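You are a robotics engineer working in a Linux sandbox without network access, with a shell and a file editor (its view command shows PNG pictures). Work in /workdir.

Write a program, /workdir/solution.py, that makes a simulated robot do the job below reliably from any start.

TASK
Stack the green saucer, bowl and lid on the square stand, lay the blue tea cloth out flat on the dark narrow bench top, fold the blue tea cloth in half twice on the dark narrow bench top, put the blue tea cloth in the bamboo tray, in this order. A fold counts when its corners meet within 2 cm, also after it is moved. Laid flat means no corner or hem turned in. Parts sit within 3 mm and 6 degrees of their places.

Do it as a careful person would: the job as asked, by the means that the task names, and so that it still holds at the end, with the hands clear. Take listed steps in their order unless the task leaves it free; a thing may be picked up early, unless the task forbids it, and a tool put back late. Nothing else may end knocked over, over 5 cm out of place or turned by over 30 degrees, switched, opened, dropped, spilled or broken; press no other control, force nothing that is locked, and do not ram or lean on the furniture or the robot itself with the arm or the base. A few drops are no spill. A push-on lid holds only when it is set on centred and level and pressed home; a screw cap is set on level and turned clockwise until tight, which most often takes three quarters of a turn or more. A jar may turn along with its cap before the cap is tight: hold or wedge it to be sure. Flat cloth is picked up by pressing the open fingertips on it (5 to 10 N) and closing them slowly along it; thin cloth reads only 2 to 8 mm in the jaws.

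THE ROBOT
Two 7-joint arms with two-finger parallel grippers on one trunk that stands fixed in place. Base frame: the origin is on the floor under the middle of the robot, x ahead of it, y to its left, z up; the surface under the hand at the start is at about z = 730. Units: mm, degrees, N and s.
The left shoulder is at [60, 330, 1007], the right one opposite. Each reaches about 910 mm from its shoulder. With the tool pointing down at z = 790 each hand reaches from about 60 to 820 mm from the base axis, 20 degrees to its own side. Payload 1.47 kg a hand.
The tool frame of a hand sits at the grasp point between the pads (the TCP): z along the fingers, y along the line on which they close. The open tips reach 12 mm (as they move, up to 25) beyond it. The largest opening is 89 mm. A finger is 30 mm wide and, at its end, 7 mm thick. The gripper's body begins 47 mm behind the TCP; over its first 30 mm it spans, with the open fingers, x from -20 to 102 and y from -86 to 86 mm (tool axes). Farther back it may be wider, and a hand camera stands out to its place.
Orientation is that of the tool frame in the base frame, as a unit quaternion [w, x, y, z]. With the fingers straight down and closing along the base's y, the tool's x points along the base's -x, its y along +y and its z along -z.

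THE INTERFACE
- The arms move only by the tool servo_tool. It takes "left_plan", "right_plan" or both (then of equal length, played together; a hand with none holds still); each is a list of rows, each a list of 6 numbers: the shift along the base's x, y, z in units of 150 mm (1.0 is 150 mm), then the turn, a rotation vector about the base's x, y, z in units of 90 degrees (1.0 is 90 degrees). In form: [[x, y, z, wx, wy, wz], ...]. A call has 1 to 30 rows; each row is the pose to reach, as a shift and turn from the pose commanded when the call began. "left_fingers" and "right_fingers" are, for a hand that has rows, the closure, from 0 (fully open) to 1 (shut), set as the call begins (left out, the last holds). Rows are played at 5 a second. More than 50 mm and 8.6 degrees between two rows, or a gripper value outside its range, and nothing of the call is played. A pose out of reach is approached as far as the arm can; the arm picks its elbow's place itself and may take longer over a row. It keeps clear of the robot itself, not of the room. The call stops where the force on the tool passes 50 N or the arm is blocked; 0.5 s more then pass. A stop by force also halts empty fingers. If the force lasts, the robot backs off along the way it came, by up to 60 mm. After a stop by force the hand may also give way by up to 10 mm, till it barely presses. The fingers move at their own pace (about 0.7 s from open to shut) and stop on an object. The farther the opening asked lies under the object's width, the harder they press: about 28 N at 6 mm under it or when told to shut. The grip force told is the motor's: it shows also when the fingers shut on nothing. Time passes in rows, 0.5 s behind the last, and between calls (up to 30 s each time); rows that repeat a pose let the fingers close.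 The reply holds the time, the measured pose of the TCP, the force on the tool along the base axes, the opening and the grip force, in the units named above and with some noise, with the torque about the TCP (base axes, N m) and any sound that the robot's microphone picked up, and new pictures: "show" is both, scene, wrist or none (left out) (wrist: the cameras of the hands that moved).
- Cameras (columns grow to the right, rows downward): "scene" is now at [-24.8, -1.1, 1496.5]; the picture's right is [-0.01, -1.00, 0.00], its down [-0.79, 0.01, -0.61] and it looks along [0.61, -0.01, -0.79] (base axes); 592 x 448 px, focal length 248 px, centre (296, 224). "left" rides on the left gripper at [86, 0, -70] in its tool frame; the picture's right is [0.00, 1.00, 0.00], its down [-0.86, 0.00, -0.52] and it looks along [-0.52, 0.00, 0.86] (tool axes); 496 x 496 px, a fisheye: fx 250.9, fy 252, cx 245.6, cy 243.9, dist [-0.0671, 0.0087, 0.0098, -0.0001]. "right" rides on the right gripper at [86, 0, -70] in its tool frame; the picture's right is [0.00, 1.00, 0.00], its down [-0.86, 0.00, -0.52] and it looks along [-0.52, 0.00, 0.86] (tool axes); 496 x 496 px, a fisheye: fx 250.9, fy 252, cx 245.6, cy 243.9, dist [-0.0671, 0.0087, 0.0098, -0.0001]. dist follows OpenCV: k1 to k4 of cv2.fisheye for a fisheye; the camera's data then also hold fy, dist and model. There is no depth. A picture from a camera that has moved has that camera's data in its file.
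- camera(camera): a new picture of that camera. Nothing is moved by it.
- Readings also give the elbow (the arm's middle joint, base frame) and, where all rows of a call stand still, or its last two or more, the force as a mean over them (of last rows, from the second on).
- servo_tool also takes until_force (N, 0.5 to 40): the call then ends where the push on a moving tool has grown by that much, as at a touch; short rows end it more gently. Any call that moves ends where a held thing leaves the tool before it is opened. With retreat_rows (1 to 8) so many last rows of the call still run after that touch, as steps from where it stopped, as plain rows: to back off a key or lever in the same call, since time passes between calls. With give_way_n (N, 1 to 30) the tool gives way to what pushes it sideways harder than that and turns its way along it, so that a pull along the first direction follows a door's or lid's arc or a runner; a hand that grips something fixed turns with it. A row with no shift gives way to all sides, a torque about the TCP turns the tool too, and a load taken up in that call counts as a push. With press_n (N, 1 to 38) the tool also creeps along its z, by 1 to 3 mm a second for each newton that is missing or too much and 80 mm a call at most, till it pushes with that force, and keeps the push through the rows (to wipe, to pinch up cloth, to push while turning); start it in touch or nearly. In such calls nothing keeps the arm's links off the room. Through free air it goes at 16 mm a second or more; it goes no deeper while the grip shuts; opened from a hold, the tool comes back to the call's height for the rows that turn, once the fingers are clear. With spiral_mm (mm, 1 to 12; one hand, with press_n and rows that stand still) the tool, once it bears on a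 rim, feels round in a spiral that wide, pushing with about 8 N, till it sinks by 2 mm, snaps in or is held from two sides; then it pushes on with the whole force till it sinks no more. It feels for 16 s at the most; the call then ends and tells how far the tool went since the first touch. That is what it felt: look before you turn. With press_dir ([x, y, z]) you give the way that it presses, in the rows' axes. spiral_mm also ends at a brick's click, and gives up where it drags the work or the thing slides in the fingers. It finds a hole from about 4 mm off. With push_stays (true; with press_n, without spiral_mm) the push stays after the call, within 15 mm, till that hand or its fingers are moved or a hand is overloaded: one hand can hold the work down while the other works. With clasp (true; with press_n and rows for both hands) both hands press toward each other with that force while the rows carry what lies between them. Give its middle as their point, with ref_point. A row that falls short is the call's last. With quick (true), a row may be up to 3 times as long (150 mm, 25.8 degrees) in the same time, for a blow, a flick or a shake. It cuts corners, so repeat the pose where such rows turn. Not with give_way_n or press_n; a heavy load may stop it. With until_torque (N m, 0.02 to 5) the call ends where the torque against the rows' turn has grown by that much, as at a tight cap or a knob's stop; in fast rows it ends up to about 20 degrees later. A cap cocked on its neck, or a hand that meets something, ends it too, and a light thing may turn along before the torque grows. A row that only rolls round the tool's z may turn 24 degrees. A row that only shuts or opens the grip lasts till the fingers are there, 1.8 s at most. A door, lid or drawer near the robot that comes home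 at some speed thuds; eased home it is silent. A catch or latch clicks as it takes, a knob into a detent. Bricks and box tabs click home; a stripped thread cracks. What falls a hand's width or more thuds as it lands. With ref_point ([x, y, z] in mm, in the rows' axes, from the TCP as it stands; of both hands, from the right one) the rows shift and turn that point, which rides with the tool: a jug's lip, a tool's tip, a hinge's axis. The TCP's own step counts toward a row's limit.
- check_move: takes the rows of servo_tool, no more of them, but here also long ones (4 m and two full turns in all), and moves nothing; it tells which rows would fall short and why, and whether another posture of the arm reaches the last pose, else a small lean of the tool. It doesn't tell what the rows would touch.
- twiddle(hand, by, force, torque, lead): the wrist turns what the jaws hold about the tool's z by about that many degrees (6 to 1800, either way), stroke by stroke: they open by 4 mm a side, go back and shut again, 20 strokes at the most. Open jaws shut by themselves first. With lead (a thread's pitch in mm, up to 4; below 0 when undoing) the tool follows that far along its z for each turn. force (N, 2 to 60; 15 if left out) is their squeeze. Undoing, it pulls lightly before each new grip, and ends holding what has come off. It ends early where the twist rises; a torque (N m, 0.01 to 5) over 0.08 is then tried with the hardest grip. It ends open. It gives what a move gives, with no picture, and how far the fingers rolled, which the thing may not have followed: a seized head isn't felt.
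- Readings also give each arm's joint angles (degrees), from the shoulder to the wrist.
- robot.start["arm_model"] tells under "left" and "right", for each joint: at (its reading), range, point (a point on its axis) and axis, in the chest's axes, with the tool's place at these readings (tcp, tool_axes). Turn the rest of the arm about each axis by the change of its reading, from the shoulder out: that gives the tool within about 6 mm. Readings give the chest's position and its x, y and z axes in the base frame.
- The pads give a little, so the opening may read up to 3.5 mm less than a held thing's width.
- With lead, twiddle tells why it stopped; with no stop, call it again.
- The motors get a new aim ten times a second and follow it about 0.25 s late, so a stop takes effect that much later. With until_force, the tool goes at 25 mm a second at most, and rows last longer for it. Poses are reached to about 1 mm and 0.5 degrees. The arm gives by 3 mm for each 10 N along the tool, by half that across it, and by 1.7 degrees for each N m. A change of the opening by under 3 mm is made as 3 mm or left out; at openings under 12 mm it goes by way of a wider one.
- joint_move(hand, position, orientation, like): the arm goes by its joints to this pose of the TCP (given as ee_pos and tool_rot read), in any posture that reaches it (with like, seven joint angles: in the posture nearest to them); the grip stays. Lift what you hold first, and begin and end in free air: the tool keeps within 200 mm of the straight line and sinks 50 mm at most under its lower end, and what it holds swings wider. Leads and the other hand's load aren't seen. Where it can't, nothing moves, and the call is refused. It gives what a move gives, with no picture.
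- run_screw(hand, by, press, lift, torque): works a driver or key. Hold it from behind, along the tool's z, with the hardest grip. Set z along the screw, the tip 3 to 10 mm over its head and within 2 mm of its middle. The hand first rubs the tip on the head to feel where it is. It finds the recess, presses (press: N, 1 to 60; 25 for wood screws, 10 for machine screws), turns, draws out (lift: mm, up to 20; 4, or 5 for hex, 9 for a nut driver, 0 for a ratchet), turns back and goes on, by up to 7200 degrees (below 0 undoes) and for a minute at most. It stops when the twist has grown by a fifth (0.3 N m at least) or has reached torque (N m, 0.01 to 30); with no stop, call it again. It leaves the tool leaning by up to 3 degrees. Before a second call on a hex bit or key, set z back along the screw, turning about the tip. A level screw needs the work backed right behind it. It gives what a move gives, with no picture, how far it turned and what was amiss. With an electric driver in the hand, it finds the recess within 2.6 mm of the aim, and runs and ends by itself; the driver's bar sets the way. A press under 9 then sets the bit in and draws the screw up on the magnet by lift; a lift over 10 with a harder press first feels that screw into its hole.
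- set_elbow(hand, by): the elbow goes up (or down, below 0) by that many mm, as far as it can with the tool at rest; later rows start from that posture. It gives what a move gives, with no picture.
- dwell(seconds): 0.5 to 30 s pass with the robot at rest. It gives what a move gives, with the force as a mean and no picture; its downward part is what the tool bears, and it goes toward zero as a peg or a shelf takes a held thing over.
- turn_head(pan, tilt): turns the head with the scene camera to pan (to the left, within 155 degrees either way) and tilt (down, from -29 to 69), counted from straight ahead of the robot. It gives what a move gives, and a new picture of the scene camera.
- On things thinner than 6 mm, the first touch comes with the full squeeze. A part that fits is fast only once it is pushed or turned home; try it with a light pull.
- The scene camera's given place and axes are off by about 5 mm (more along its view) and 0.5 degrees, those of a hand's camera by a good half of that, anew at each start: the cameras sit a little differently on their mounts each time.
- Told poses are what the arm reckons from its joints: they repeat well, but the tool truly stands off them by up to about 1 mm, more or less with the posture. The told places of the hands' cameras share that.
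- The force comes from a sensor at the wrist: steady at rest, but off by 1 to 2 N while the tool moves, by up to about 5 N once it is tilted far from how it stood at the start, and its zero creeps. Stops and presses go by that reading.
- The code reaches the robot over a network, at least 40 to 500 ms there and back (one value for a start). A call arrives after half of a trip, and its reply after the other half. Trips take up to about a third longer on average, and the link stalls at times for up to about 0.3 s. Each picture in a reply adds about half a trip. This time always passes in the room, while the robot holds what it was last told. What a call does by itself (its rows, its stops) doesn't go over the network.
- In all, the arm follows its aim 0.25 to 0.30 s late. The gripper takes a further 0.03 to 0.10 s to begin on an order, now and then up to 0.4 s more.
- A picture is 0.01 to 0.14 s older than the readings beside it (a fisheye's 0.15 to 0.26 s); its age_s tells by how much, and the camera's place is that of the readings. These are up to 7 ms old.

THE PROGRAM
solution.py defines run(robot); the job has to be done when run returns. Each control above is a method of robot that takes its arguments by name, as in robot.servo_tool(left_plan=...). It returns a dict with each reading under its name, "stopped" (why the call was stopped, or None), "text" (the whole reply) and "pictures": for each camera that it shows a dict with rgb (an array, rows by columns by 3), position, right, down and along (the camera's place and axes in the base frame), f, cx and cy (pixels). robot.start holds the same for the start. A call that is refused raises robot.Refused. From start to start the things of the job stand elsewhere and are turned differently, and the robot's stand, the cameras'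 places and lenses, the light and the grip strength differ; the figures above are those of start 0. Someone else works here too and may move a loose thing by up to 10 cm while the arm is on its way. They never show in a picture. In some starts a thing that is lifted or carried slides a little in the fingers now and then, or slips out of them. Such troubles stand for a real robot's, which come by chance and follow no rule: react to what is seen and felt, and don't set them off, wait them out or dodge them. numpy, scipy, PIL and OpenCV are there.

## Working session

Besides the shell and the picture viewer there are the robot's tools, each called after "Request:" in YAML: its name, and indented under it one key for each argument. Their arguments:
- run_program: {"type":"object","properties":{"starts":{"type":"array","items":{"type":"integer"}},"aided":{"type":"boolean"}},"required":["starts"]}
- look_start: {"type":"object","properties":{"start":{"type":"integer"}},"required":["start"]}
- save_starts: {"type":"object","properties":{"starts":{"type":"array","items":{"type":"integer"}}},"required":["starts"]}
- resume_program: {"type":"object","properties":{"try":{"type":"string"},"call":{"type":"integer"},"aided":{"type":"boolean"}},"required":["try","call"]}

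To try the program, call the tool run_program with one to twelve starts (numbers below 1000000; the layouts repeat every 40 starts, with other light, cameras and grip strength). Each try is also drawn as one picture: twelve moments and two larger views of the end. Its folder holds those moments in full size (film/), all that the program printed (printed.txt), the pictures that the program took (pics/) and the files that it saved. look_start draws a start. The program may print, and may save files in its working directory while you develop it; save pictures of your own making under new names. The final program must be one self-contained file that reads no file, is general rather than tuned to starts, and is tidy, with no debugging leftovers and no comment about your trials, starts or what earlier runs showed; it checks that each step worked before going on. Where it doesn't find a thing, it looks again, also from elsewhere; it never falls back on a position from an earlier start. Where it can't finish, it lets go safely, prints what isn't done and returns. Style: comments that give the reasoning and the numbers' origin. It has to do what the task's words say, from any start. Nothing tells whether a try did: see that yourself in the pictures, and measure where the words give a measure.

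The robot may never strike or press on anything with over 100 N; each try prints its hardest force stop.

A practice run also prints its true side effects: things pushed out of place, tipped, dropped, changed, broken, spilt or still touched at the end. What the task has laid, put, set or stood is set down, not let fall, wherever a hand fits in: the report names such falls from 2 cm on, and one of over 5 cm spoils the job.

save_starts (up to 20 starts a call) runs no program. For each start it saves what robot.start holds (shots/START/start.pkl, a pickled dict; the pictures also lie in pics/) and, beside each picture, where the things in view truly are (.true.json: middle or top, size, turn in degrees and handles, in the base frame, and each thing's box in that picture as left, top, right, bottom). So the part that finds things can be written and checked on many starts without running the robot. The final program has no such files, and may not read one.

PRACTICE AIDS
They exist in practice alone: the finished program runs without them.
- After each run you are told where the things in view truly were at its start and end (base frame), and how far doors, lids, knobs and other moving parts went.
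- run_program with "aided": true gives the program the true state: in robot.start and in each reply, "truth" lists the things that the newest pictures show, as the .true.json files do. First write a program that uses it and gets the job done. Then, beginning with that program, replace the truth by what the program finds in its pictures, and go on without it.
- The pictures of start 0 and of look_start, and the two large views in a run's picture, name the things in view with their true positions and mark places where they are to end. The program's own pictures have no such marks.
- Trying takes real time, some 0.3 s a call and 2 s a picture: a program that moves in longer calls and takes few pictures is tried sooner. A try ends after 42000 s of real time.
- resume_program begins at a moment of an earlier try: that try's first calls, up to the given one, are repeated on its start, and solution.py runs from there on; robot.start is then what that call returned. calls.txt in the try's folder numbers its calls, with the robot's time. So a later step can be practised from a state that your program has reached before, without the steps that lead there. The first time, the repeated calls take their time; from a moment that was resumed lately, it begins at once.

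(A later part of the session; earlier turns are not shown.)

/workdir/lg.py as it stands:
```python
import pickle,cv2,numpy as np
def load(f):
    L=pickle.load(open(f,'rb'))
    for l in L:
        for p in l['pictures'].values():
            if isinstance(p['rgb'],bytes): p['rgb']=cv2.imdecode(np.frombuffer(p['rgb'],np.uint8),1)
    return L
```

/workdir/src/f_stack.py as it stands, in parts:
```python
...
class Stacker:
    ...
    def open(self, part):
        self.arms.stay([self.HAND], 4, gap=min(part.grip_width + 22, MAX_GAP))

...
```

```bash
cd /workdir; sed -n 50,70p runs/082_start26/dev.txt | cut -c1-260; echo; sed -n 52,66p runs/082_start35/dev.txt | cut -c1-260; cat src/e_bench.py; cat src/z_log.py
```

```text
 #228 see     gap 27.2 40.0 | 561,54,2 558,52,1 560,53,10 560,52,3 top14 op0.26 SPREAD 9.3 | d 141 142 w 142 142 dent 3.8
   over -120.3 yaw -3.1
 #239 see     gap 27.2 70.0 | 413,-83,2 411,-80,1 411,-82,9 411,-82,3 top12 op0.26 SPREAD 8.2 | d 131 114 w 141 139 dent 4.1
   out of tray 230
   over 18.7 yaw -3.9
 #251 see     gap 27.2 70.0 | 417,-79,2 416,-76,1 416,-78,9 416,-77,3 top12 op0.26 SPREAD 8.2 | d 127 118 w 140 139 dent 3.3
   out of tray 227
   over 19.1 yaw -0.5
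 #261 up18    gap 27.2 86.0 | 418,-79,2 416,-76,1 416,-78,9 416,-78,3 top30 op0.25 SPREAD 8.2 lean 28 clear 8.0
 #267 shut    gap 27.2 2.5 | 424,-78,2 422,-76,1 422,-77,9 423,-77,3 top31 op0.24 SPREAD 8.1 
 #268 pinched gap 27.2 2.5 | 422,-78,2 420,-75,1 420,-76,9 420,-76,3 top42 op0.23 SPREAD 8.1 
 #269 hang    gap 27.2 2.5 | 376,-71,44 372,-66,45 395,-71,50 387,-67,48 top187 op0.08 SPREAD 24.1 
 #270 edge    gap 27.2 2.5 | 254,-6,47 253,-3,50 271,-5,51 259,-2,50 top191 op0.07 SPREAD 18.1 
   [271] right hand out of reach, approached as far as the arm can: row 29 (row 29: joint 1 at its end (1 is at the shoulder); short by 10.0 mm and 0.0 degrees)
  !! out of reach
 #281 see     gap 40.3 39.5 | 468,-64,3 461,-50,1 480,-67,1 476,-65,2 top17 op0.28 SPREAD 25.5 | d 140 158 w 140 144 dent 10.2
   out of tray 239
  !! SPOILT
 #288 see     gap 40.3 39.5 | 468,-64,3 461,-50,1 480,-67,1 476,-65,2 top17 op0.28 SPREAD 25.5 | d 145 161 w 144 147 dent 10.7
  fetch [-94.  -3.] 0
 #296 see     gap 55.2 39.5 | 375,-67,3 368,-53,1 387,-69,1 383,-68,2 top18 op0.27 SPREAD 24.8 | d 146 160 w 145 147 dent 10.1

   out of tray 232
   over 19.2 yaw -6.6
 #234 see     gap 26.8 70.0 | 375,-25,1 374,-17,1 363,-30,3 369,-30,2 top15 op0.27 SPREAD 17.1 | d 124 121 w 143 147 dent 4.6
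   out of tray 229
   over 19.1 yaw 1.0
 #244 up19    gap 26.8 88.0 | 375,-25,1 374,-17,1 363,-30,3 370,-30,2 top26 op0.26 SPREAD 17.1 lean 28 clear 8.0
 #250 shut    gap 26.8 8.5 | 371,-23,1 370,-15,1 359,-29,3 366,-29,2 top24 op0.25 SPREAD 17.9 
 #251 pinched gap 26.8 2.3 | 369,-25,1 368,-17,1 358,-30,3 364,-30,2 top40 op0.23 SPREAD 16.5 
 #252 hang    gap 26.8 2.3 | 333,-23,46 323,-11,45 346,-26,59 346,-26,52 top189 op0.07 SPREAD 30.8 
 #253 edge    gap 26.8 2.3 | 202,43,49 187,50,53 223,51,57 218,49,51 top192 op0.08 SPREAD 36.2 
   [254] right hand out of reach, approached as far as the arm can: row 25 (row 25: joint 1 at its end (1 is at the shoulder); short by 9.0 mm and 0.0 degrees)
  !! out of reach
 #264 see     gap 40.0 39.6 | 412,-11,5 410,5,11 434,-20,2 425,-19,1 top17 op0.27 SPREAD 35.8 | d 139 163 w 146 140 dent 11.3
   out of tray 242
  !! SPOILT


# ---------------------------------------------------------------- working over the bench

class Bench:
    """The arms, their cameras, and what has been found on the bench so far."""

    TRAVEL_Z = 850.0        # fingertips clear the finished stack (810) and the heap of cloth

    def __init__(self, robot):
        self.robot = robot
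        self.arms = Arms(robot)
        self.offset = {hand: np.zeros(3) for hand in HANDS}
        self.wall = np.inf
        self.stand = self.tray = None
        self.parts = {}

    @property
    def edge(self):
        return self.wall - BENCH_DEPTH

    # ---- keeping clear

    def room(self, hand, p, gap=MAX_GAP, ignore=None):
        """The least margin in mm that a pose leaves to the wall, the tea set and the ends of the arm's ranges."""
        finger = gap / 2
        hull = np.array([(x, side * y, z) for side in (-1, 1) for x, y, z in (
            (-15, finger + 8, 20), (15, finger + 8, 20), (0, finger + 22, -20),       # fingers
            (-20, 86, -47), (-20, 0, -47), (40, 86, -47), (102, 86, -47), (102, 0, -47),   # body
            (115, 30, -90), (-50, 30, -130))])                                        # camera, wrist
        points = tcp_of(p) + hull @ axes_of(p).T
        margins = [self.wall - points[:, 0].max()]
        for part, place in self.parts.items():
            if part is not ignore:
                margins.append(np.maximum(norm(points[:, :2] - place[:2]) - part.radius,
                                          points[:, 2] - place[2] - part.height).min())
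        low, high = yaw_range(hand, p[:2])
        # Three mm for a degree: the joint's end may be neared, the furniture may not.
        margins.append(20 + 3 * min(p[3] - low, high - p[3]))
        return min(margins)

    def best_yaw(self, hand, poses_at, liked, **options):
        """The yaw nearest to `liked` of those at which all of poses_at(yaw) have room."""
        def worth(yaw):
            return min(25, *(self.room(hand, p, **options) for p in poses_at(yaw))) - abs(yaw - liked) / 100
        return max(SIDE[hand] * np.arange(-40.0, 400.0, 5.0), key=worth)

    def travel(self, hand, target, z=TRAVEL_Z, **options):
        """Go to a pose at height z or above; the hand turns only where it is well off the wall."""
        here = self.arms.at[hand]
        z = max(z, min(here[2], target[2]))
        ends = [raised(p, max(z - p[2], 0)) for p in (here, target)]
        if abs(target[3] - here[3]) > 10:
            back = [p - [max(p[0] - self.wall + 150, 0), 0, 0, 0, 0, 0] for p in ends]
            ends[1:1] = back
        way = [within_reach(hand, p) for p in ends] + [target]
        trouble = self.arms.go(hand, *way, hold=1, **options)
        if trouble == "out of reach":
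            trouble = self.arms.go(hand, *way[-2:], hold=1)
        return trouble

    def park(self, hand):
        """Take a hand out of the other's way and view."""
        here = self.arms.at[hand]
        rest = pose((400, 380 * SIDE[hand]), 970, SIDE[hand] * np.clip(SIDE[hand] * here[3], 60, 300))
        if norm((here - rest)[:3]) > 5:
            self.travel(hand, rest, z=900)
            self.arms.settle_posture(hand, rest)

    # ---- looking

    def picture(self, hand):
        return View(self.robot.camera(camera=hand)["pictures"][hand], self.offset[hand])

    def look(self, hand, xy, z, yaw=None, ahead=10):
        """A picture of a place from fingertip height z. The view is freest 10 degrees ahead of straight down."""
        past = CAMERA[0] - np.tan(np.radians(ahead)) * (z + TIP - CAMERA[2] - BENCH_Z)

        def poses_at(yaw):
            return [within_reach(hand, pose(np.asarray(xy[:2]) + unit(yaw) * past, z, yaw))]

        yaw = self.best_yaw(hand, poses_at, self.arms.at[hand][3] if yaw is None else yaw)
        self.travel(hand, poses_at(yaw)[0])
        return self.picture(hand)

    def search(self, hand, name, find, near=None):
        """Look for a thing where it was, and then from above all along the hand's side of the bench."""
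        lookouts = [(min(self.wall - 240, 660), SIDE[hand] * y) for y in (280, 420, 140, 0, 560)]
        for xy in ([] if near is None else [near]) + lookouts:
            found = find(self.look(hand, xy, 940, 90 * SIDE[hand]))
            if found is not None:
                return found
        raise Failed(f"the {name} was not found")

    def calibrate(self, hand, thing, outline_at, z):
        """Measure the camera's offset on a square thing, and return where that is.

        From opposite yaws a sideways offset shifts the thing opposite ways, and
        an offset in height changes its size.
        """
        views, seen = [], []
        first = self.arms.at[hand][3]
        for yaw in sorted((90 * SIDE[hand], 270 * SIDE[hand]), key=lambda yaw: abs(yaw - first)):
            views.append(self.look(hand, thing.place, z, yaw))
            place, support = views[-1].fit(outline_at(thing.yaw), thing.place, 10, depth=9)
            if support < 0.4:
                return None
            seen.append(place - thing.place)
        terms = np.vstack([np.hstack([np.eye(3)[:, :2], -view.axes.T]) for view in views])
        solution = np.linalg.lstsq(terms, np.concatenate(seen), rcond=None)[0]
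        self.offset[hand] = self.offset[hand] + solution[2:]
        return Square(thing.place + [solution[0], solution[1], 0], thing.yaw)

    def measure(self, hand, name, find, outline_at, z):
        """Find a square thing and calibrate on it; start over if it is moved meanwhile."""
        for _ in range(3):
            thing = self.calibrate(hand, self.search(hand, name, lambda view: find(view, self.wall)), outline_at, z)
            if thing is not None:
                return thing
        raise Failed(f"the {name} could not be measured")

    def survey(self):
        """Bring the arms into a known posture and find the bench, the tray, the stand and the parts."""
        self.arms.move({hand: [pose((350, 280 * SIDE[hand]), 1000, self.arms.at[hand][3])] for hand in HANDS})
        for hand in HANDS:
            self.arms.settle_posture(hand, pose((380, 330 * SIDE[hand]), 1000, 90 * SIDE[hand]))
        wall = find_wall(self.picture("left")) or find_wall(self.picture("right")) \
            or find_wall(self.look("left", (420, 150), 960))
        if wall is None:
            raise Failed("the bench was not found")
        self.wall = wall
        self.tray = self.measure("right", "tray", find_tray, tray_outline, 900)
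        self.wall = find_wall(self.picture("right")) or wall
        self.park("right")
        self.stand = self.measure("left", "stand", find_stand, stand_outline, 850)
        view = self.look("left", (self.wall - 240, self.stand.place[1] + 110), 940, 90)
        for part in PARTS:
            place = find_part(view, self.wall, part, self.stand.place)
            self.parts[part] = self.search_part(part) if place is None else place

    def search_part(self, part):
        return self.search("left", part.name, lambda view: find_part(view, self.wall, part, self.stand.place),
                           self.parts.get(part))

    def locate_tray(self):
        self.tray = self.search("right", "tray", lambda view: find_tray(view, self.wall), self.tray.place)


# ================= development only =================
import pickle, time as _time
LOG = []
def truth(rep):
    t = rep.get('truth') or []
    if isinstance(t, dict): t = t.get('things', t)
    return {x['name']: x for x in t}
TRUE = {}
class Spy:
    def __init__(s, robot):
        s._r = robot; s.start = robot.start; s.Refused = robot.Refused; s.n = 0; s.state = dict(robot.start)
        TRUE.update(truth(robot.start))
    def __getattr__(s, name):
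        f = getattr(s._r, name)
        def g(**kw):
            if BEN[0] is not None: STATES[s.n]=snapshot(BEN[0])
            rep = f(**kw); s.n += 1
            s.state.update({k: v for k, v in rep.items() if k != 'pictures'})
            TRUE.update(truth(rep))
            bad = [l for l in rep.get('text', '').split('\n') if 'out of reach' in l]
            if name != 'check_move' and (rep.get('stopped') or bad) and 'as was asked' not in str(rep.get('stopped')): dprint('   [%d] %s' % (s.n, str(rep.get('stopped') or bad[0])[:170]))
            if rep.get('pictures'):
                LOG.append(dict(n=s.n, tag=TAG[0], pictures={k:dict(p,rgb=cv2.imencode('.jpg',np.asarray(p['rgb']),[1,93])[1].tobytes()) for k,p in rep['pictures'].items()}, truth=truth(rep), state={k: v for k, v in s.state.items() if k.startswith(('left_', 'right_', 'clock'))}))
            return rep
        return g
TAG = ['']
BEN=[None]; STATES={}
def snapshot(B):
    return dict(wall=B.wall,offset={h:list(v) for h,v in B.offset.items()},stand=B.stand and [list(B.stand.place),B.stand.yaw],tray=B.tray and [list(B.tray.place),B.tray.yaw],at={h:list(v) for h,v in B.arms.at.items()})
def save_log():
    if BEN[0] is not None: STATES[SPY[0].n]=snapshot(BEN[0])
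    pickle.dump(LOG, open('log.pkl', 'wb')); pickle.dump(STATES, open('states.pkl','wb'))
NAME={'green saucer':'green saucer','bowl':'brewing bowl','lid':'brewing bowl lid'}
def _tr(part):
    t=TRUE.get(NAME[part.name]); return t and np.array(t['centre'],float)-[0,0,part.height/2]
def dev_pick(part,seen,support):
    t=_tr(part)
    if t is not None and (support<.6 or norm(seen-t)>2.5): dprint('   hover err',np.round(seen-t,1),'%.2f'%support)
_ST=[0]
def dev_stand(place,support):
    t=TRUE.get('square brewing stand')
    if t: _ST[0]=place[:2]-t['centre'][:2]
    if support<.35 or norm(np.atleast_1d(_ST[0]))>2: dprint('   stand err',np.round(_ST[0],1),'%.2f'%support)
def dev_hand(part,foot,tilt,support,yaw,slid):
    t=_tr(part); o=''
    if t is not None:
        e=foot-t; e[:2]-=_ST[0]; o='rel err along %.1f across %.1f z %.1f'%(e[:2]@unit(yaw),e[:2]@unit(yaw+90),e[2])
    dprint('   HAND',part.name,o,'tilt %.1f %.2f'%(tilt,support),'slid',np.round(slid,1))

_DF=[None]
def dprint(*a):
    if _DF[0] is None: _DF[0]=open('dev.txt','w')
    print(*a,file=_DF[0],flush=True)
    if a and str(a[0]).startswith('  !!'): _NB[0]+=1
_NB=[0]; _T0=_time.time(); LIMIT=[2600,6]
def dev_bound():
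    if _time.time()-_T0>LIMIT[0] or _NB[0]>LIMIT[1]: raise Failed('dev bound')
np.set_printoptions(precision=1,suppress=True,linewidth=200)
SPY=[None]
def tc(): return TRUE.get('blue tea cloth')
def dev_state(tag,extra=''):
    s=SPY[0].state; c=tc(); o=''
    if c:
        C=np.array(c['own_corners']); o=' '.join('%.0f,%.0f,%.0f'%(p[0],p[1],p[2]-730) for p in C)+' top%.0f op%.2f'%(c['top_z']-730,c['lies_open'])
        D=sorted(norm(C[i]-C[j]) for i in range(4) for j in range(i))
        if D[0]>150: o+=' L '+' '.join('%.0f'%v for v in norm(C-np.roll(C,-1,0)))+' D %.0f %.0f'%(norm(C[0]-C[2]),norm(C[1]-C[3]))
        if D[1]<60: o+=' PAIRS %.0f %.0f'%(D[0],D[1]) if D[5]>100 else ' SPREAD %.1f'%D[5]
    dprint(' #%d %-7s gap %.1f %.1f |'%(SPY[0].n,tag,s['left_finger_gap'],s['right_finger_gap']),o,extra)
def dev_cloth(cloth):
    LOG[-1]['offset']=cloth.view.place-np.array(cloth.view.picture['position']); LOG[-1]['see']=cloth.z
    dev_state('see'+('' if cloth.whole else '-cut'),'| d %.0f %.0f w %.0f %.0f dent %.1f'%(*cloth.depths,*cloth.widths,cloth.dent))
def quick_survey(robot):
    robot=Spy(robot); SPY[0]=robot
    B=Bench(robot); TAG[0]='survey'; BEN[0]=B
    B.search_part=lambda p: None; B.search_part=lambda p: np.zeros(3)
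    if STATE:
        robot.n=STATE['n']; B.wall=STATE['wall']; B.offset={h:np.array(v) for h,v in STATE['offset'].items()}
        B.stand,B.tray=(Square(np.array(STATE[k][0]),STATE[k][1]) for k in('stand','tray')); B.arms.at={h:np.array(v) for h,v in STATE['at'].items()}
    else: B.survey()
    B.parts={p:B.stand.place+[0,0,p.seat] for p in PARTS}
    dprint('edge %.0f'%B.edge,'offset',B.offset,'calls',robot.n); TAG[0]='cloth'
    return robot,B

STAGES=[False]
def dev_stage(hands):
    if STAGES[0]: dev_state('stage',' '.join('F%.0f'%SPY[0].state[h+'_contact_force'][2] for h in hands))
def dev_stack():
    try: return 'stack '+' '.join('%.1f/%s'%(norm(np.subtract(TRUE[n]['centre'],TRUE['square brewing stand']['centre'])[:2]),TRUE[n]['tilt']) for n in NAME.values())
    except KeyError: return ''
MAXLAYS=6
import os as _os
STARTNO=int(_os.getcwd().split('start')[-1]) if 'start' in _os.getcwd() else 0
```

```bash
cd /workdir; cat src/d_cloth.py src/h_spread.py
```

```text
# ---------------------------------------------------------------- finding the cloth

FULL = 280.0            # the cloth's side when it is quite smooth
CLOTH = 270.0           # and with the crinkles that it has from lying in a heap
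HALF = FULL / 2
FLAT = CLOTH + 8        # the outline in a picture takes in the cloth's thickness and some blur
PITCH = CLOTH / 8       # of the white stripes; the first runs along one edge, so the opposite edge is plain


def line_through(points):
    """A line as a point and a direction."""
    return points.mean(0), np.linalg.svd(points - points.mean(0), full_matrices=False)[2][0]


def crossing(a, b):
    return a[0] + a[1] * np.linalg.lstsq(np.column_stack([a[1], -b[1]]), b[0] - a[0], rcond=None)[0][0]


class Corner(NamedTuple):
    """A tip of the cloth's outline."""
    place: np.ndarray
    sides: np.ndarray   # directions of the two sides, away from the tip: onward round the outline, and back
    arc: float          # how far round the outline it lies
    likeness: float     # to a real corner, from 0 to 1; a fold can make a tip too
    crossed: int        # the side on which the stripes end
    striped: bool       # whether a stripe runs along the other side


class Cloth:
    """The cloth's outline, anticlockwise at 1 mm steps, as one picture shows it at height z."""

    def __init__(self, view, outline, z, whole):
        self.view, self.outline, self.z, self.whole = view, outline, z, whole
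        self.middle = (outline.min(0) + outline.max(0)) / 2
        self.corners, self.dent = self.four_sides()
        near_right, far_right, far_left, near_left = self.corners
        self.depths = norm(np.array([far_left - near_left, far_right - near_right]))
        self.widths = norm(np.array([near_left - near_right, far_left - far_right]))
        self.diagonals = norm(self.corners[:2] - self.corners[2:])
        self.yaw = bearing(far_left + far_right - near_left - near_right)

    def four_sides(self):
        """The four-sided figure that fits the outline, anticlockwise from its near right corner; and the
        farthest that it is from the outline, which a corner or a piece of hem turned in makes large."""
        centre, _, yaw = cv2.minAreaRect(self.outline.astype(np.float32))
        axes = unit(wrap(yaw, 90) + np.array([0, 90])).T
        own = (self.outline - centre) @ axes.T
        own /= np.abs(own).max(0)
        lines = []
        for axis, way in ((0, -1), (1, -1), (0, 1), (1, 1)):
            run = self.outline[(way * own[:, axis] > np.abs(own[:, 1 - axis])) & (np.abs(own[:, 1 - axis]) < 0.8)]
            if len(run) < 20:
                return centre + 50 * unit(np.arange(225, 585, 90)).T, np.inf
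            lines.append(line_through(run))
        corners = np.array([crossing(lines[i], lines[(i + 1) % 4]) for i in range(4)])
        border = np.linspace(corners, np.roll(corners, 1, 0), 30).reshape(-1, 1, 2)
        return corners, norm(border - self.outline).min(1).max()

    def cuts(self):
        """How far the outline falls short of each corner."""
        return norm(self.corners[:, None] - self.outline).min(1)

    def measures(self, depth, width, within, dent):
        """Whether it is a rectangle of this size along x and y."""
        return (self.whole and self.dent < dent and np.ptp(self.diagonals) < 2.5 * within
                and np.abs([self.depths - depth, self.widths - width]).max() < within)

    def flaws(self):
        """All the millimetres by which it differs from a flat square."""
        return np.abs([self.depths - FLAT, self.widths - FLAT]).sum() + np.ptp(self.diagonals) + self.dent

    def lies_open(self):
        """Whether it is about flat, but for a pleat along y."""
        return self.dent < 18 and np.abs(self.widths - FLAT).max() < 16 and abs(self.yaw) < 20 and self.depths.min() > 170

    def is_flat(self, dent=9.5):
        """A crease dents the outline by up to 9 mm; a corner or a hem can't be turned in by so little."""
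        return self.measures(FLAT, FLAT, 8, dent)

    def is_halved(self):
        """Whether it is a neat strip, along y or along x. What overhangs the front edge is not in the outline."""
        across, along = sorted((self.depths, self.widths), key=np.mean)
        return (self.whole and self.dent < 14 and np.ptp(self.diagonals) < 25 and np.abs(along - FULL + 10).max() < 26
                and abs(across.mean() - HALF - 3) < 9 and np.ptp(across) < 20)

    def is_packet(self):
        """Whether it is still folded twice, though it may overhang the front edge."""
        return self.measures(HALF - 8, HALF + 4, within=24, dent=14)

    def is_quartered(self, dent=10):
        """Whether it is a neat packet. A layer that is out by 2 cm makes it at least 1 cm longer."""
        return self.measures(HALF + 1, HALF + 1, 10.5, dent)

    def inside(self, xy):
        """How far a point lies inside the outline."""
        return cv2.pointPolygonTest(self.outline.astype(np.float32), tuple(map(float, xy)), True)

    def shows_in(self, view):
        """Whether another picture has the cloth where this one has it."""
        along = np.gradient(self.outline, axis=0)
        inward = along[:, ::-1] * [-1, 1]
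        agree = []
        for way in (1, -1):
            points = at_height(self.outline + 12 * way * inward, self.z)
            points = points[view.sees(points)]
            agree += list((view.sample(view.warm, points) < 0.12) == (way > 0))
        return len(agree) < 40 or np.mean(agree) > 0.8

    def tips(self):
        """The outline's tips, each compared with the stripes of a real corner."""
        count = len(self.outline)
        onward, back = (np.roll(self.outline, shift, 0) - self.outline for shift in (-16, 16))
        angle = np.degrees(np.angle((back @ [1, 1j]) / (onward @ [1, 1j]))) % 360
        sharpest = (angle == ndimage.minimum_filter1d(angle, 33, mode="wrap")) & (angle < 150)
        tips = []
        for i in np.flatnonzero(sharpest):
            lines = [line_through(self.outline[(i + way * np.arange(4, 28)) % count]) for way in (1, -1)]
            sides = np.array([side * np.sign(side @ (point - self.outline[i])) for point, side in lines])
            opening = np.degrees(np.arccos(np.clip(sides[0] @ sides[1], -1, 1)))
            if 35 < opening < 140:
                place = crossing(*lines)
                likeness, crossed, striped = max((self.likeness(place, sides, crossed, striped), crossed, striped)
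                                                 for crossed in (0, 1) for striped in (False, True))
                squareness = np.exp(-((opening - 90) / 40) ** 2 - (norm(place - self.outline[i]) / 12) ** 2)
                # A corner that is curled or doubled hides its stripes, but makes a sharper tip than most folds do.
                sharpness = np.interp(opening, (55, 80), (0.4, 0))
                tips.append(Corner(place, sides, i, max(likeness * squareness, sharpness), crossed, striped))
        return tips

    def likeness(self, place, sides, crossed, striped):
        """Correlation of the pattern near a tip with one kind of corner, allowing for some crumpling."""
        u, v = np.meshgrid(np.arange(3.0, 48), np.arange(3.0, 26, 2))
        best = -1.0
        for skew in np.arange(-0.3, 0.31, 0.15):
            points = place + (u + skew * v * u / PITCH)[..., None] * sides[crossed] + v[..., None] * sides[1 - crossed]
            # In green the bench is as dark as the blue, so only a stripe is bright.
            white = self.view.sample(self.view.rgb[..., 1], at_height(points, self.z))
            for second in np.arange(-6, 4.1, 2) + (PITCH + 2.5 if striped else PITCH - 2.5):
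                pattern = np.exp(-((u - second) / 4) ** 2) + striped * np.exp(-((u - 2.5) / 4) ** 2)
                best = max(best, np.corrcoef(white.ravel(), pattern.ravel())[0, 1])
        return best


def find_cloth(view, wall, z=BENCH_Z + 1):
    """The largest blue patch with its white stripes, or None."""
    points, free = bench_points(view, wall, z, 1.0)
    warm, light = view.sample(view.warm, points), view.sample(view.light, points)
    blue = free & (warm < -0.12) & (view.sample(view.blue, points) > 0.1)
    brown = free & (warm > 0.18)
    if not (blue.any() and brown.any()):
        return None
    near_blue = ndimage.binary_dilation(blue, iterations=7)
    white = free & near_blue & (warm < 0.5 * np.median(warm[brown])) & (light > np.median(light[brown]) - 0.3)
    mask = ndimage.binary_opening(ndimage.binary_closing(blue | white, iterations=2), iterations=2)
    contours = cv2.findContours(mask.astype(np.uint8), cv2.RETR_EXTERNAL, cv2.CHAIN_APPROX_NONE)[0]
    cells = max(contours, key=cv2.contourArea, default=np.zeros((1, 1, 2), np.int32))
    if cv2.contourArea(cells) < 3000:
        return None
    rim = points[cells[:, 0, 1], cells[:, 0, 0]]
    whole = all(view.sees(rim + [*(5 * unit(angle)), 0]).all() for angle in (0, 90, 180, 270))
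    rim = ndimage.gaussian_filter1d(rim[:, :2], 1.5, axis=0, mode="wrap")
    if cv2.contourArea(rim.astype(np.float32), oriented=True) < 0:
        rim = rim[::-1]
    arc = np.cumsum(norm(rim - np.roll(rim, 1, 0)))
    steps = np.arange(arc[0], arc[-1])
    return Cloth(view, np.stack([np.interp(steps, arc, column) for column in rim.T], -1), z, whole)


# ---------------------------------------------------------------- laying the cloth flat

class Grip(NamedTuple):
    """Where to pinch a corner, and the direction in which the hem to be held up leaves it."""
    place: np.ndarray
    hem: float


class Spreader:
    """Holds the cloth up by two neighbouring corners, draws it onto the bench over the front edge and smooths it.

    The edge straightens the hem that hangs free. If a grip was not at a real
    corner, the cloth still ends more open than it was, and the next round does better.
    """

    ALONG = 17.0        # from the corner to the pinch along the hem: half a finger's width
    FLAP = 50.0         # from the hem to the pinch: long enough to be laid out and then pressed on
    MARGIN = 12.0       # from the bench's front edge to the flat cloth
    SPAN = CLOTH - 2 * ALONG - 3
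    AWKWARD = 30.0      # the most that a pair of pinches may be, as plan() counts it

    def __init__(self, hands):
        self.hands, self.bench, self.arms = hands, hands.bench, hands.arms
        self.tried = []     # tips that have been pinched; if a place comes up again, that try led nowhere
        self.slides = 0     # pulls and turns since the cloth was last laid

    def grip_at(self, cloth, corner, side, inset, opening):
        hem = corner.sides[side]
        inward = hem[::-1] * ([-1, 1] if side == 0 else [1, -1])
        along = self.ALONG + 2 + inset * max(corner.sides[0] @ corner.sides[1], 0)
        # Where a fold cuts the corner off, go on along the hem till both fingertips are on the cloth.
        places = corner.place + (along + np.arange(0, 45, 5))[:, None] * hem + (inset + 2) * inward
        return Grip(max(places, key=lambda place: min(4, *(cloth.inside(place + way * opening / 2 * inward) for way in (-1, 1)))),
                    bearing(hem))

    def pairs(self, cloth, turned):
        """Pairs of tips, the likeliest to be neighbouring corners first: their worth, the tips and the hem's length."""
        tips, pairs = cloth.tips(), []
        for a, b in product(tips, tips):
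            span, arc = norm(a.place - b.place), (b.arc - a.arc) % len(cloth.outline)
            if 115 < span < FULL + 25 and arc < len(cloth.outline) / 2 + 30:
                # The stripes cross the hem between a striped and a plain corner, and run along that between like ones.
                real = (min(a.likeness, b.likeness) > 0.55
                        and (a.crossed == 0, b.crossed == 1) == (a.striped != b.striped,) * 2)
                worth = a.likeness + b.likeness + 0.3 * real + 0.3 * np.exp(-((arc - CLOTH) / 70) ** 2) + span / 1000
                # The far side is the handiest; but a fault that the last lay left there only falls out if it hangs free.
                far = unit(bearing(b.place - a.place))[1]
                worth += 0.25 * far - 0.75 * (turned and far > 0.7) - 0.3 * min(self.stale(a), self.stale(b))
                pairs.append((worth, a, b, CLOTH if real else min(arc + 5, CLOTH)))
        return sorted(pairs, key=lambda pair: -pair[0])

    def stale(self, tip):
        return sum(norm(tip.place - place) < 10 for place in self.tried)

    def options(self, hand, grip, opening):
        """The best few ways to take a grip: their worth, the pose, and the yaw at which the hem then runs along y."""
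        end = (self.bench.edge + CLOTH - self.FLAP, np.mean(self.hands.lane()) + SIDE[hand] * self.SPAN / 2)
        turn = wrap(-90 * SIDE[hand] - grip.hem)
        found = []
        for square_on in (90 * SIDE[hand] - turn, 270 * SIDE[hand] - turn):
            for yaw in square_on + np.array([0, -10, 10, -20, 20]):
                for lean in (0, -6, 6, -11, 11, -16, 16):   # for reach, or to keep the wrists apart
                    p = within_reach(hand, pose(grip.place, BENCH_Z, yaw, lean * unit(yaw)))
                    room = min(self.hands.room(hand, p, opening),
                               self.bench.room(hand, pose(end, BENCH_Z + 20, yaw + turn), PINCH_OPENING))
                    # A pinch gathers nothing if one fingertip is 5 mm higher than the other.
                    uneven = opening * np.radians(p[4:] @ unit(yaw + 90))
                    worth = (3 * min(room - 8, 0) + 10 * min(room - 4, 0) - 2 * uneven ** 2 - norm(p[4:]) ** 2 / 30
                             - abs(yaw - square_on) / 4)
                    found.append((worth, p, yaw + turn))
        return sorted(found, key=lambda option: -option[0])[:22]

    def plan(self, cloth, a, b, inset, opening):
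        """The best way to take two tips: how awkward it is, the poses, and the yaws at which the hem runs along y."""
        best, gaps = (np.inf, None, None), dict.fromkeys(HANDS, PINCH_OPENING)
        if unit(bearing(b.place - a.place))[1] < -0.5:
            return best     # on the near side the arms would have to cross
        for left, right in product(self.options("left", self.grip_at(cloth, b, 1, inset, opening), opening),
                                   self.options("right", self.grip_at(cloth, a, 0, inset, opening), opening)):
            worths, poses, yaws = (dict(zip(HANDS, column)) for column in zip(left, right))
            awkward = -sum(worths.values())
            if awkward < best[0]:
                # The robot blocks its arms at some 40 mm from each other. On the way down they are still in the open.
                over = {hand: within_reach(hand, raised(p, 120)) for hand, p in poses.items()}
                awkward += 2 * max(42 - apart(poses, gaps), 32 - apart(over, gaps), 0)
                if opening and awkward < min(best[0], self.AWKWARD):
                    awkward += 3 * max(28 - min(apart(stop, dict.fromkeys(HANDS, 0)) for stop in self.swing(poses, yaws)), 0)
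                best = min(best, (awkward, poses, yaws), key=lambda plan: plan[0])
        return best

    def middle(self):
        """The place where both hands have the most room and reach."""
        return np.array([self.bench.edge + 145, np.mean(self.hands.lane())])

    def fetch(self, cloth, turn=0.0):
        """Slide the whole cloth to the middle, and turn it on the way."""
        hands, goal = self.hands, self.middle()
        inner = cloth.outline.mean(0)
        hand = min(HANDS, key=lambda hand: norm(inner - SHOULDER[hand]))
        lean = lean_to_reach(hand, inner)
        yaw = self.bench.best_yaw(hand, lambda yaw: [pose(inner, BENCH_Z, yaw, lean), pose(goal, BENCH_Z, yaw + turn, lean)],
                                  90 * SIDE[hand], gap=55)
        dprint('  fetch', (goal - cloth.middle).round(), round(turn))  # DEV
        self.bench.park(OTHER[hand])
        hands.touch({hand: pose(inner, BENCH_Z + 8, yaw, lean)}, 55, 4)
        hands.slide({hand: goal - cloth.middle}, 4, {hand: turn})
        hands.expected = goal

    def pull_apart(self, poses, yaws, length):
        """Press on two tips and draw the hem between them straight, along x or y. That makes room for two pinches."""
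        across, centre = (poses["left"] - poses["right"])[:2], (poses["left"] + poses["right"])[:2] / 2
        heading = 90 * round(bearing(across) % 360 / 90) % 360
        along, outward = unit(heading), unit(heading - 90)
        # Neither tip may move toward the rest of the cloth: pushed, it would buckle.
        out = min((centre - self.middle()) @ outward + abs(across @ outward) / 2 + 5, 125)
        centre = self.middle() + out * outward + [15 * abs(along[0]), 0]
        dprint('  pull', *(p[[0, 1, 3]].round() for p in poses.values()), 'to %.0f' % length)  # DEV
        self.hands.touch(poses, 0, 4)
        self.hands.slide({hand: centre + SIDE[hand] * (length / 2 - self.ALONG - 2) * along - p[:2] for hand, p in poses.items()},
                         4, {hand: yaws[hand] + heading - 90 - p[3] for hand, p in poses.items()}, step=6)

    def swing(self, start, yaws):
        """Poses that lift two pinched corners till the cloth hangs free, swing them into line with y and stretch the hem."""
        across, middle = (start["left"] - start["right"])[:2], (start["left"] + start["right"])[:2] / 2
        span, above = min(norm(across), self.SPAN), (min(middle[0], self.bench.edge + 150), np.mean(self.hands.lane()))

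        def line(share, span=span, leaning=1):
            heading = bearing(across) + share * wrap(90 - bearing(across))
            centre = middle + share * (above - middle)
            # Swinging on the way up keeps the nearer hand from rising into the other's forearm.
            z = BENCH_Z + CLOTH - np.interp(share, (0, 0.3, 0.65, 1), (200, 100, 30, 0))
            return {hand: within_reach(hand, pose(
                centre + SIDE[hand] * span / 2 * unit(heading), z, p[3] + share * (yaws[hand] - p[3]),
                leaning * p[4:] @ unit(bearing(across)) * unit(heading))) for hand, p in start.items()}

        return [line(share) for share in np.linspace(0, 1, 7)] + [line(1, self.SPAN, 0)]

    def hold_up(self, yaws):
        *stops, taut = self.swing(dict(self.arms.at), yaws)
        self.hands.move({hand: [stop[hand] for stop in stops] for hand in HANDS}, step=25, hold=1)
        # Points that are nearer to each other than two corners come taut sooner.
        self.arms.move({hand: [taut[hand]] for hand in HANDS}, step=2.5, until_force=3)
        dev_state('taut')  # DEV
        self.hands.check_held(HANDS)

    def lay(self):
        """Lay the flap beyond the pinches on the front of the bench, and draw the rest up over the edge by it."""
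        hands, edge = self.hands, self.bench.edge

        def shifts(to):
            return {hand: (edge + to - self.arms.at[hand][0], 0) for hand in HANDS}

        hands.follow([(-15, CLOTH, 0)], step=25, hold=3)
        hands.follow([(-15, 110, 0)], step=20)
        # Leaning and backing off as the flap comes down lays it out ahead. Only near the edge does enough hang to
        # take up the slack. Where the robot's body is in the way, the hands lean less or stay farther in.
        for x, lean in ((3, 20), (3, 15), (18, 20), (3, 10), (18, 15), (18, 10), (3, 5), (18, 5), (30, 0)):
            stops = [(x + 37, self.FLAP + 12, lean), (x + 33, self.FLAP - 4, lean), (x, 11, lean)]
            if self.arms.reaches(hands.ways(stops + [(x - 5, 11, lean + 1)])):
                break
        dprint('   x %d lean %d' % (x, lean))  # DEV
        hands.follow(stops[:1], step=20)
        hands.follow(stops[1:] + [(45, 11, lean), (50, 7, 0)], step=5, hold=1)
        hands.press(HANDS, 5)
        # The jaws stay shut till more lies on the bench than hangs. Opened under pressure, they undo their own pleats.
        hands.slide(shifts(125), 5, push_stays=True)
        self.arms.stay(HANDS, 5, gap=48, press_n=5)
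        dev_state('opened')  # DEV
        hands.slide(shifts(CLOTH - self.FLAP + 30), 3)
        hands.expected = np.array([edge + HALF + 10, np.mean(hands.lane())])

    def smooth(self, cloth):
        """Draw out a pleat by the far hem. The rest of the cloth's weight holds against it."""
        ahead, left = unit(cloth.yaw), unit(cloth.yaw + 90)
        inward = max(self.bench.edge + self.MARGIN + 5 - cloth.corners[:, 0].min(), 0)
        poses, shifts = {}, {}
        for hand, corner, depth in zip(HANDS, cloth.corners[[2, 1]], cloth.depths):
            offsets = cloth.outline - corner
            hem = offsets[(np.abs(offsets @ left + SIDE[hand] * 24) < 10) & (offsets @ ahead > -40)]
            place = corner - SIDE[hand] * 24 * left + ((np.median(hem @ ahead) if len(hem) else 0) - 17) * ahead
            shifts[hand] = (max(FLAT - depth + 4, 0) + inward) * ahead + 1.5 * SIDE[hand] * left
            poses[hand] = pose(place, BENCH_Z, LAYING_YAW[hand] + cloth.yaw, lean_to_reach(hand, place + shifts[hand]))
        self.hands.touch(poses, 0, 3, cloth)
        self.hands.slide(shifts, 3)
        self.hands.expected = cloth.middle + np.mean(list(shifts.values()), axis=0) / 2

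    def press_diagonal(self, cloth, insets):
        """Press on two opposite corners, {index: how far in}. Returns each hand's corner and the way out over it."""
        corners = dict(zip(HANDS, sorted(insets, key=lambda i: -cloth.corners[i][1])))
        ways = {hand: unit(bearing(cloth.corners[i] - cloth.corners[i - 2])) for hand, i in corners.items()}
        self.hands.touch({hand: pose(cloth.corners[i] - insets[i] * ways[hand], BENCH_Z, LAYING_YAW[hand],
                                     lean_to_reach(hand, cloth.corners[i])) for hand, i in corners.items()}, 0, 4, cloth)
        return corners, ways

    def square_up(self, cloth):
        """Stretch the shorter diagonal: that takes out wrinkles, and a cloth that lies skewed doesn't fold true."""
        first = np.argmin(cloth.diagonals)
        ways = self.press_diagonal(cloth, {first: 35, first + 2: 35})[1]
        # It springs back by about 3 mm at each end.
        pull = max(np.ptp(cloth.diagonals), FULL * np.sqrt(2) - 2 - cloth.diagonals[first]) / 2 + 3
        self.hands.slide({hand: pull * ways[hand] for hand in HANDS}, 4, step=1.5)

    def corner_heights(self, cloth):
        """How far the corners stand up, from their shift between two views. In one view they may well look flat."""
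        bench, tips, places = self.bench, [], []
        farthest = min(cloth.middle[0] + 120, bench.wall - 140, 660)    # beyond that the hand would have to lean
        for x in (farthest, farthest - 230):
            view = bench.look("left", (x, cloth.middle[1]), 950, LAYING_YAW["left"])
            outline = (find_cloth(view, bench.wall) or cloth).outline
            tips.append(outline[(outline @ unit(cloth.yaw + np.arange(225, 585, 90))).argmax(0)])
            places.append(view.place)
        return norm(tips[0] - tips[1]) * (places[0][2] - BENCH_Z) / norm(places[0] - places[1])

    def stroke(self, cloth, corner):
        """Stroke a corner that stands up or lies back outward and press it down, while the other hand holds the cloth."""
        corners, ways = self.press_diagonal(cloth, {corner: 65, (corner + 2) % 4: 35})
        hand = min(corners, key=lambda hand: corners[hand] != corner)
        skimming = raised(self.arms.at[hand], 4)
        self.hands.move({hand: [skimming, skimming + [*(52 * ways[hand]), 0, 0, 0, 0]]}, step=6)
        self.hands.press([hand], 5)
        self.hands.withdraw(HANDS)

    def relay(self, cloth, turned):
        """Do the next thing toward laying the cloth anew by its likeliest corners. Returns whether it was laid."""
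        pairs = self.pairs(cloth, turned)[:5]
        dprint('pairs', ' '.join('%.2f(%.1f %.1f %.0f/%.0f)' % (w, a.likeness, b.likeness, norm(a.place - b.place), L) for w, a, b, L in pairs))  # DEV
        for worth, a, b, length in pairs:
            if worth < pairs[0][0] - 0.35 and self.slides < 3:
                break
            if self.slides < 3 and norm(a.place - b.place) < length - 18:
                awkward, poses, yaws = self.plan(cloth, a, b, 16, 0)
                if awkward < 1.5 * self.AWKWARD:
                    self.slides += 1
                    return self.pull_apart(poses, yaws, length)
            awkward, poses, yaws = self.plan(cloth, a, b, self.FLAP, PINCH_OPENING)
            dprint('   awkward %.0f' % awkward)  # DEV
            if awkward < self.AWKWARD:
                dprint('  take', *(p[[0, 1, 3, 4, 5]].round() for p in poses.values()))  # DEV
                self.tried += [a.place, b.place]
                self.slides = 0
                self.hands.pinch(poses)
                self.hold_up(yaws)
                self.lay()
                return True
        if pairs and self.slides < 3:
            # The best pair can't be taken as it lies: turn it to the far side.
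            self.slides += 1
            _, a, b, _ = pairs[0]
            return self.fetch(cloth, wrap(90 - bearing(b.place - a.place)))
        return self.shake_out(cloth)

    def shake_out(self, cloth):
        """Where two hands find no hold, lift the cloth by one tip and let it down again: that shows other corners."""
        options = [(tip.likeness + worth / 30 - 0.3 * self.stale(tip), tip.place, hand, p)
                   for tip in cloth.tips() for side in (0, 1) for hand in HANDS
                   for worth, p, _ in self.options(hand, self.grip_at(cloth, tip, side, 35, PINCH_OPENING), PINCH_OPENING)[:1]]
        if not options:
            return self.fetch(cloth)
        _, place, hand, p = max(options, key=lambda option: option[0])
        self.tried.append(place)
        self.slides = 0
        dprint('  shake', hand, p[[0, 1, 3]].round())  # DEV
        self.bench.park(OTHER[hand])
        self.hands.pinch({hand: p})
        self.hands.trail(hand)
        return True

    def take_out(self, cloth):
        """Lift the cloth out of the tray by its top layer, near the corner where the hems end."""
        place = self.bench.tray.place[:2] + np.clip(cloth.middle + 30 - self.bench.tray.place[:2], -45, 45)
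        self.bench.park("left")
        self.hands.pinch({"right": within_reach("right", pose(place, BENCH_Z + 10, -135))})
        self.hands.trail("right")

    def improve(self, cloth, idle):
        """Do the next thing for a cloth that lies open, but for a pleat, wrinkles or a bent corner.

        `idle` counts the rounds that have brought nothing. Returns whether there was nothing to do."""
        right, left = self.hands.lane()
        if cloth.corners[:, 1].min() < right - 5 or cloth.corners[:, 1].max() > left + 5:
            self.fetch(cloth, -cloth.yaw)
        elif cloth.depths.min() < FLAT - 12 or cloth.corners[:, 0].min() < self.bench.edge + self.MARGIN:
            self.smooth(cloth)
        elif not cloth.is_flat() and idle % 2 and cloth.cuts().max() > 9:
            dprint('  dog-ear')  # DEV
            self.stroke(cloth, cloth.cuts().argmax())
        elif not cloth.is_flat() or idle < 2 and np.ptp(cloth.diagonals) > 4.5:
            self.square_up(cloth)
        else:
            heights = self.corner_heights(cloth)
            dprint('   heights', heights.round())  # DEV
            # A creased tip springs back to some 12 mm however it is pressed; 5 mm more is the measurement's error.
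            if heights.max() < 17:
                return True
            self.stroke(cloth, heights.argmax())
        return False

    def spread(self):
        """Returns the cloth once it is seen to lie flat and square."""
        least, idle, lays = np.inf, 0, 0
        for _ in range(80):
            cloth = self.hands.see("left")
            idle, least = 0 if cloth.flaws() < least - 4 else idle + 1, min(least, cloth.flaws())
            try:
                if outside(cloth.middle, self.bench.tray, TRAY_WIDTH) < 0:
                    self.take_out(cloth)
                elif np.abs(cloth.middle - self.middle()).max() > 60:
                    self.fetch(cloth, -cloth.yaw * cloth.lies_open())
                elif cloth.lies_open() and idle < (4 if cloth.is_flat(dent=16) else 2):
                    if self.improve(cloth, idle):
                        return cloth
                else:
                    if lays == MAXLAYS: raise Failed('dev bound')  # DEV
                    if self.relay(cloth, turned=lays > 0 and cloth.dent < 30):
                        least, lays = np.inf, lays + 1
            except Disturbed as trouble:
                print(f"Spreading the cloth: {trouble}; looking again.")
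                dprint('  !!', trouble)  # DEV
                self.hands.let_go()
                self.bench.locate_tray()
        raise Failed("the cloth could not be laid flat")
```

```bash
cd /workdir; ls runs/082_start26; sed -n 266,274p runs/082_start26/calls.txt | cut -c1-400; cat kin.py | head -60; python3 - <<'E'
import pickle
s=pickle.load(open('shots/0/start.pkl','rb'))
for j in s['arm_model']['right']['joints'] if 'joints' in s['arm_model']['right'] else [s['arm_model']['right']]: print(j)
E
```

```text
calls.txt
dev.txt
film
film.png
log.pkl
pics
printed.txt
solution.py
states.pkl
266 564.8 s servo_tool
267 566.1 s servo_tool
268 567.5 s servo_tool
269 570.5 s servo_tool
270 573.5 s servo_tool
271 580.1 s servo_tool
272 581.6 s servo_tool
273 588.4 s servo_tool
274 592.0 s servo_tool
import numpy as np,pickle
from scipy.spatial.transform import Rotation as Rot
from scipy.optimize import least_squares
import sys; sys.path.insert(0,'dev')
from base0 import rz,ry,rx,down,tp
S=pickle.load(open('shots/1/start.pkl','rb'))
def fk(h,q):
    m=S['arm_model'][h]; R=np.eye(3); t=np.zeros(3); P=[]
    for a,p,q0,qi in zip(m['axis'],m['point'],m['at'],q):
        a=np.array(a); a=a/np.linalg.norm(a); p=np.array(p)
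        P.append(R@p+t+[0,0,1007])
        r=Rot.from_rotvec(a*np.radians(qi-q0)).as_matrix()
        t=t+R@(p-r@p); R=R@r
    return R@np.array(m['tcp'])+t+[0,0,1007],R@np.array(m['tool_axes']).T,np.array(P)
def ik(h,p,R,q0=None):
    m=S['arm_model'][h]; lo,hi=np.array(m['range'],float).T
    q0=np.array(m['at'] if q0 is None else q0)
    def f(q):
        pp,RR,_=fk(h,q); return np.r_[pp-p,200*Rot.from_matrix(RR@R.T).as_rotvec(),.003*(q-q0)]
    r=least_squares(f,np.clip(q0,lo+1,hi-1),bounds=(lo,hi),max_nfev=60)
    return r.x,np.linalg.norm(r.fun[:6])
if __name__=='__main__':
    np.set_printoptions(precision=0,suppress=True,linewidth=150)
    for h in('right','left'):
      for y in(-40,40,110):
        for yaw in (90,270) if h=='left' else (-90,-270):
          for lean in (35,45):
            q=None
            for k in range(1,7):
                t=k/6; R=ry(-lean*t)@down(yaw*t); p,_=tp([500-295*t,y,900-175*t],R); q,e=ik(h,p,R,q)
            P=fk(h,q)[2]
            print(h,y,yaw,lean,round(e,1),q,'elbow',P[3],'wrist',P[5])
{'at': [42.1, -14.28, -4.02, 113.93, -1.06, 80.25, -141.68], 'range': [[-175.0, 175.0], [-116.0, 118.0], [-175.0, 175.0], [-3.0, 181.0], [-175.0, 175.0], [-95.0, 178.0], [-175.0, 175.0]], 'point': [[60.0, -330.0, 0.0], [60.0, -330.0, 0.0], [6.4, -378.5, 283.9], [46.5, -347.2, 296.9], [322.3, -130.6, 315.7], [322.3, -130.6, 315.7], [382.0, -83.4, 218.8]], 'axis': [[0.0, 0.0, 1.0], [-0.6705, 0.7419, 0.0], [-0.183, -0.1654, 0.9691], [-0.6184, 0.7857, 0.0173], [0.7728, 0.6119, -0.1681], [-0.6209, 0.7839, -0.001], [0.0016, 0.0001, -1.0]], 'slides': [False, False, False, False, False, False, False], 'tcp': [382.2, -83.4, 69.0], 'tool_axes': [[-1.0, -0.0011, -0.0016], [-0.0011, 1.0, 0.0001], [0.0016, 0.0001, -1.0]]}
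```

```bash
cd /workdir; python3 - <<'E'
import lg,numpy as np,pickle
for st in (26,35,23,24,34,94):
    L=lg.load('runs/082_start%d'%st) if hasattr(lg,'load') else None
    S=pickle.load(open('runs/082_start%d/states.pkl'%st,'rb'))
    k=max(S); print(st,'tray',np.round(S[k]['tray'][0]),round(S[k]['tray'][1]),'stand',np.round(S[k]['stand'][0]),'edge',S[k]['wall']-447)
    for e in L:
        if 235<e['n']<285: print('   ',e['n'],np.round(e['state']['right_joint angles']),np.round(e['state']['right_ee_pos']),np.round(e['state']['right_elbow']))
E
```

```text
Traceback (most recent call last):
  File "<stdin>", line 3, in <module>
  File "/workdir/lg.py", line 3, in load
    L=pickle.load(open(f,'rb'))
                  ~~~~^^^^^^^^
IsADirectoryError: [Errno 21] Is a directory: 'runs/082_start26'
```

```bash
cd /workdir; python3 - <<'E'
import lg,numpy as np,pickle
for st in (26,35,23,24,34,94):
    L=pickle.load(open('runs/082_start%d/log.pkl'%st,'rb'))
    S=pickle.load(open('runs/082_start%d/states.pkl'%st,'rb'))
    k=max(S); print(st,'tray',np.round(S[k]['tray'][0]),round(S[k]['tray'][1]),'stand',np.round(S[k]['stand'][0]),'edge',S[k]['wall']-447)
    for e in L:
        if 235<e['n']<285: print('   ',e['n'],np.round(e['state']['right_joint angles']),np.round(e['state']['right_ee_pos']),np.round(e['state']['right_elbow']))
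E
```

```text
26 tray [ 500. -254.  730.] 90 stand [527. 238. 730.] edge 299.0
    239 [ 84.  -2. -34. 120.  -2.  62. 142.] [351.  20. 962.] [  92. -302. 1302.]
    242 [ 96. -39. -76. 121. -39.  74. -53.] [ 499. -287.  962.] [ 128. -498. 1243.]
    246 [ 83.  19. -34. 136.  22.  30. 126.] [350. -12. 758.] [ 105. -196. 1269.]
    251 [ 87.  -2. -36. 120.  -2.  62. 142.] [350.  22. 963.] [  92. -302. 1302.]
    254 [ 97. -42. -76. 121. -42.  76. -52.] [ 499. -287.  962.] [ 134. -510. 1232.]
    258 [132.  -6. -73. 150. -55.  31.  16.] [292. -10. 817.] [ 106. -306. 1300.]
    281 [ 34.  12.   9. 102.  -2.  66. 134.] [449.  32. 965.] [ 148. -260. 1283.]
    284 [ 14.  -5.  -8. 123.  -1.  62. -84.] [ 500. -286.  965.] [  87. -331. 1303.]
35 tray [ 449. -205.  730.] 90 stand [360. 163. 730.] edge 248.0
    237 [ 90. -38. -65. 129. -36.  72. -47.] [ 448. -238.  962.] [ 109. -492. 1252.]
    241 [126.   3. -56. 146. -40.  30.  14.] [241.  38. 816.] [  68. -267. 1298.]
    264 [ 35.  12.  17. 102.  -4.  66. 144.] [397.  81. 965.] [ 143. -253. 1282.]
    267 [ 20. -13.  -7. 131.  -2.  62. -75.] [ 449. -238.  965.] [  47. -341. 1304.]
    271 [ 32. -32. -34. 136. -18.  72. -82.] [ 400. -381.  995.] [ -23. -417. 1279.]
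    279 [ 32. -32. -34. 136. -18.  72. -82.] [ 400. -380.  995.] [ -23. -417. 1279.]
23 tray [ 499. -203.  730.] 90 stand [570. 312. 730.] edge 298.0
    238 [ 66.  -6. -53. 122.  -5.  62. -74.] [ 498. -237.  963.] [  98. -348. 1302.]
    242 [ 93.   7. -29. 141. -39.  27.   8.] [290.  52. 816.] [  81. -246. 1292.]
    273 [ 36.  28. -43. 128.  68.  61. -56.] [ 499. -262.  766.] [ 221. -257. 1246.]
    277 [ 74.  -1. -54. 118.  -0.  62. 110.] [ 499. -171.  964.] [ 108. -315. 1300.]
    280 [ 93. -17. -75. 121. -18.  65. -64.] [ 499. -235.  965.] [ 115. -398. 1291.]
24 tray [ 499. -154.  730.] 90 stand [551. 317. 730.] edge 297.0
    237 [ 72.  13. -16. 102.   4.  66. 144.] [348. 118. 962.] [ 110. -226. 1281.]
    240 [ 45.  -2. -27. 120.  -1.  61. -72.] [ 498. -187.  962.] [ 103. -320. 1301.]
    244 [ 83.  12. -17. 134. -37.  30.   6.] [289.  85. 816.] [  88. -225. 1284.]
    275 [  7.  21.  -5. 130.  59.  44. -46.] [ 499. -213.  767.] [ 212. -315. 1262.]
    279 [ 30.   3.  -4. 114.  -0.  63. 115.] [ 499. -121.  965.] [ 121. -299. 1297.]
    282 [ 23.  -1.  -5. 118.   0.  63. -72.] [ 499. -186.  966.] [ 105. -316. 1301.]
34 tray [ 500. -254.  730.] 89 stand [529. 229. 730.] edge 298.0
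    240 [ 87.  -3. -36. 120.  -2.  62. 142.] [348.  23. 962.] [  92. -302. 1302.]
    243 [ 97. -42. -75. 121. -42.  76. -52.] [ 498. -287.  962.] [ 133. -510. 1233.]
    247 [ 86.  20. -35. 136.  24.  30. 128.] [347.  -7. 759.] [ 101. -192. 1268.]
    252 [ 89.  -2. -38. 119.  -1.  62. 142.] [347.  26. 963.] [  93. -300. 1301.]
    255 [ 98. -44. -75. 121. -44.  78. -51.] [ 496. -286.  963.] [ 136. -517. 1226.]
    259 [134.  -6. -74. 150. -56.  31.  16.] [290.  -7. 817.] [ 108. -307. 1300.]
94 tray [ 400. -255.  730.] 90 stand [450. 235. 730.] edge 199.0
    241 [107. -17. -43. 130. -13.  64. 162.] [257.  20. 963.] [ 109. -368. 1298.]
    244 [100. -82. -57. 135. -60. 106. -28.] [ 398. -288.  963.] [ 152. -604. 1078.]
    248 [115.  15. -53. 147.  28.  27. 135.] [258. -11. 759.] [  53. -217. 1282.]
    253 [118. -21. -52. 130. -18.  65. 166.] [256.  21. 964.] [ 133. -377. 1292.]
    256 [104. -88. -56. 134. -63. 112. -26.] [ 399. -289.  963.] [ 173. -602. 1047.]
    265 [156. -64. -81. 151. -83.  82.  37.] [207. -12. 813.] [ 320. -387. 1141.]
```

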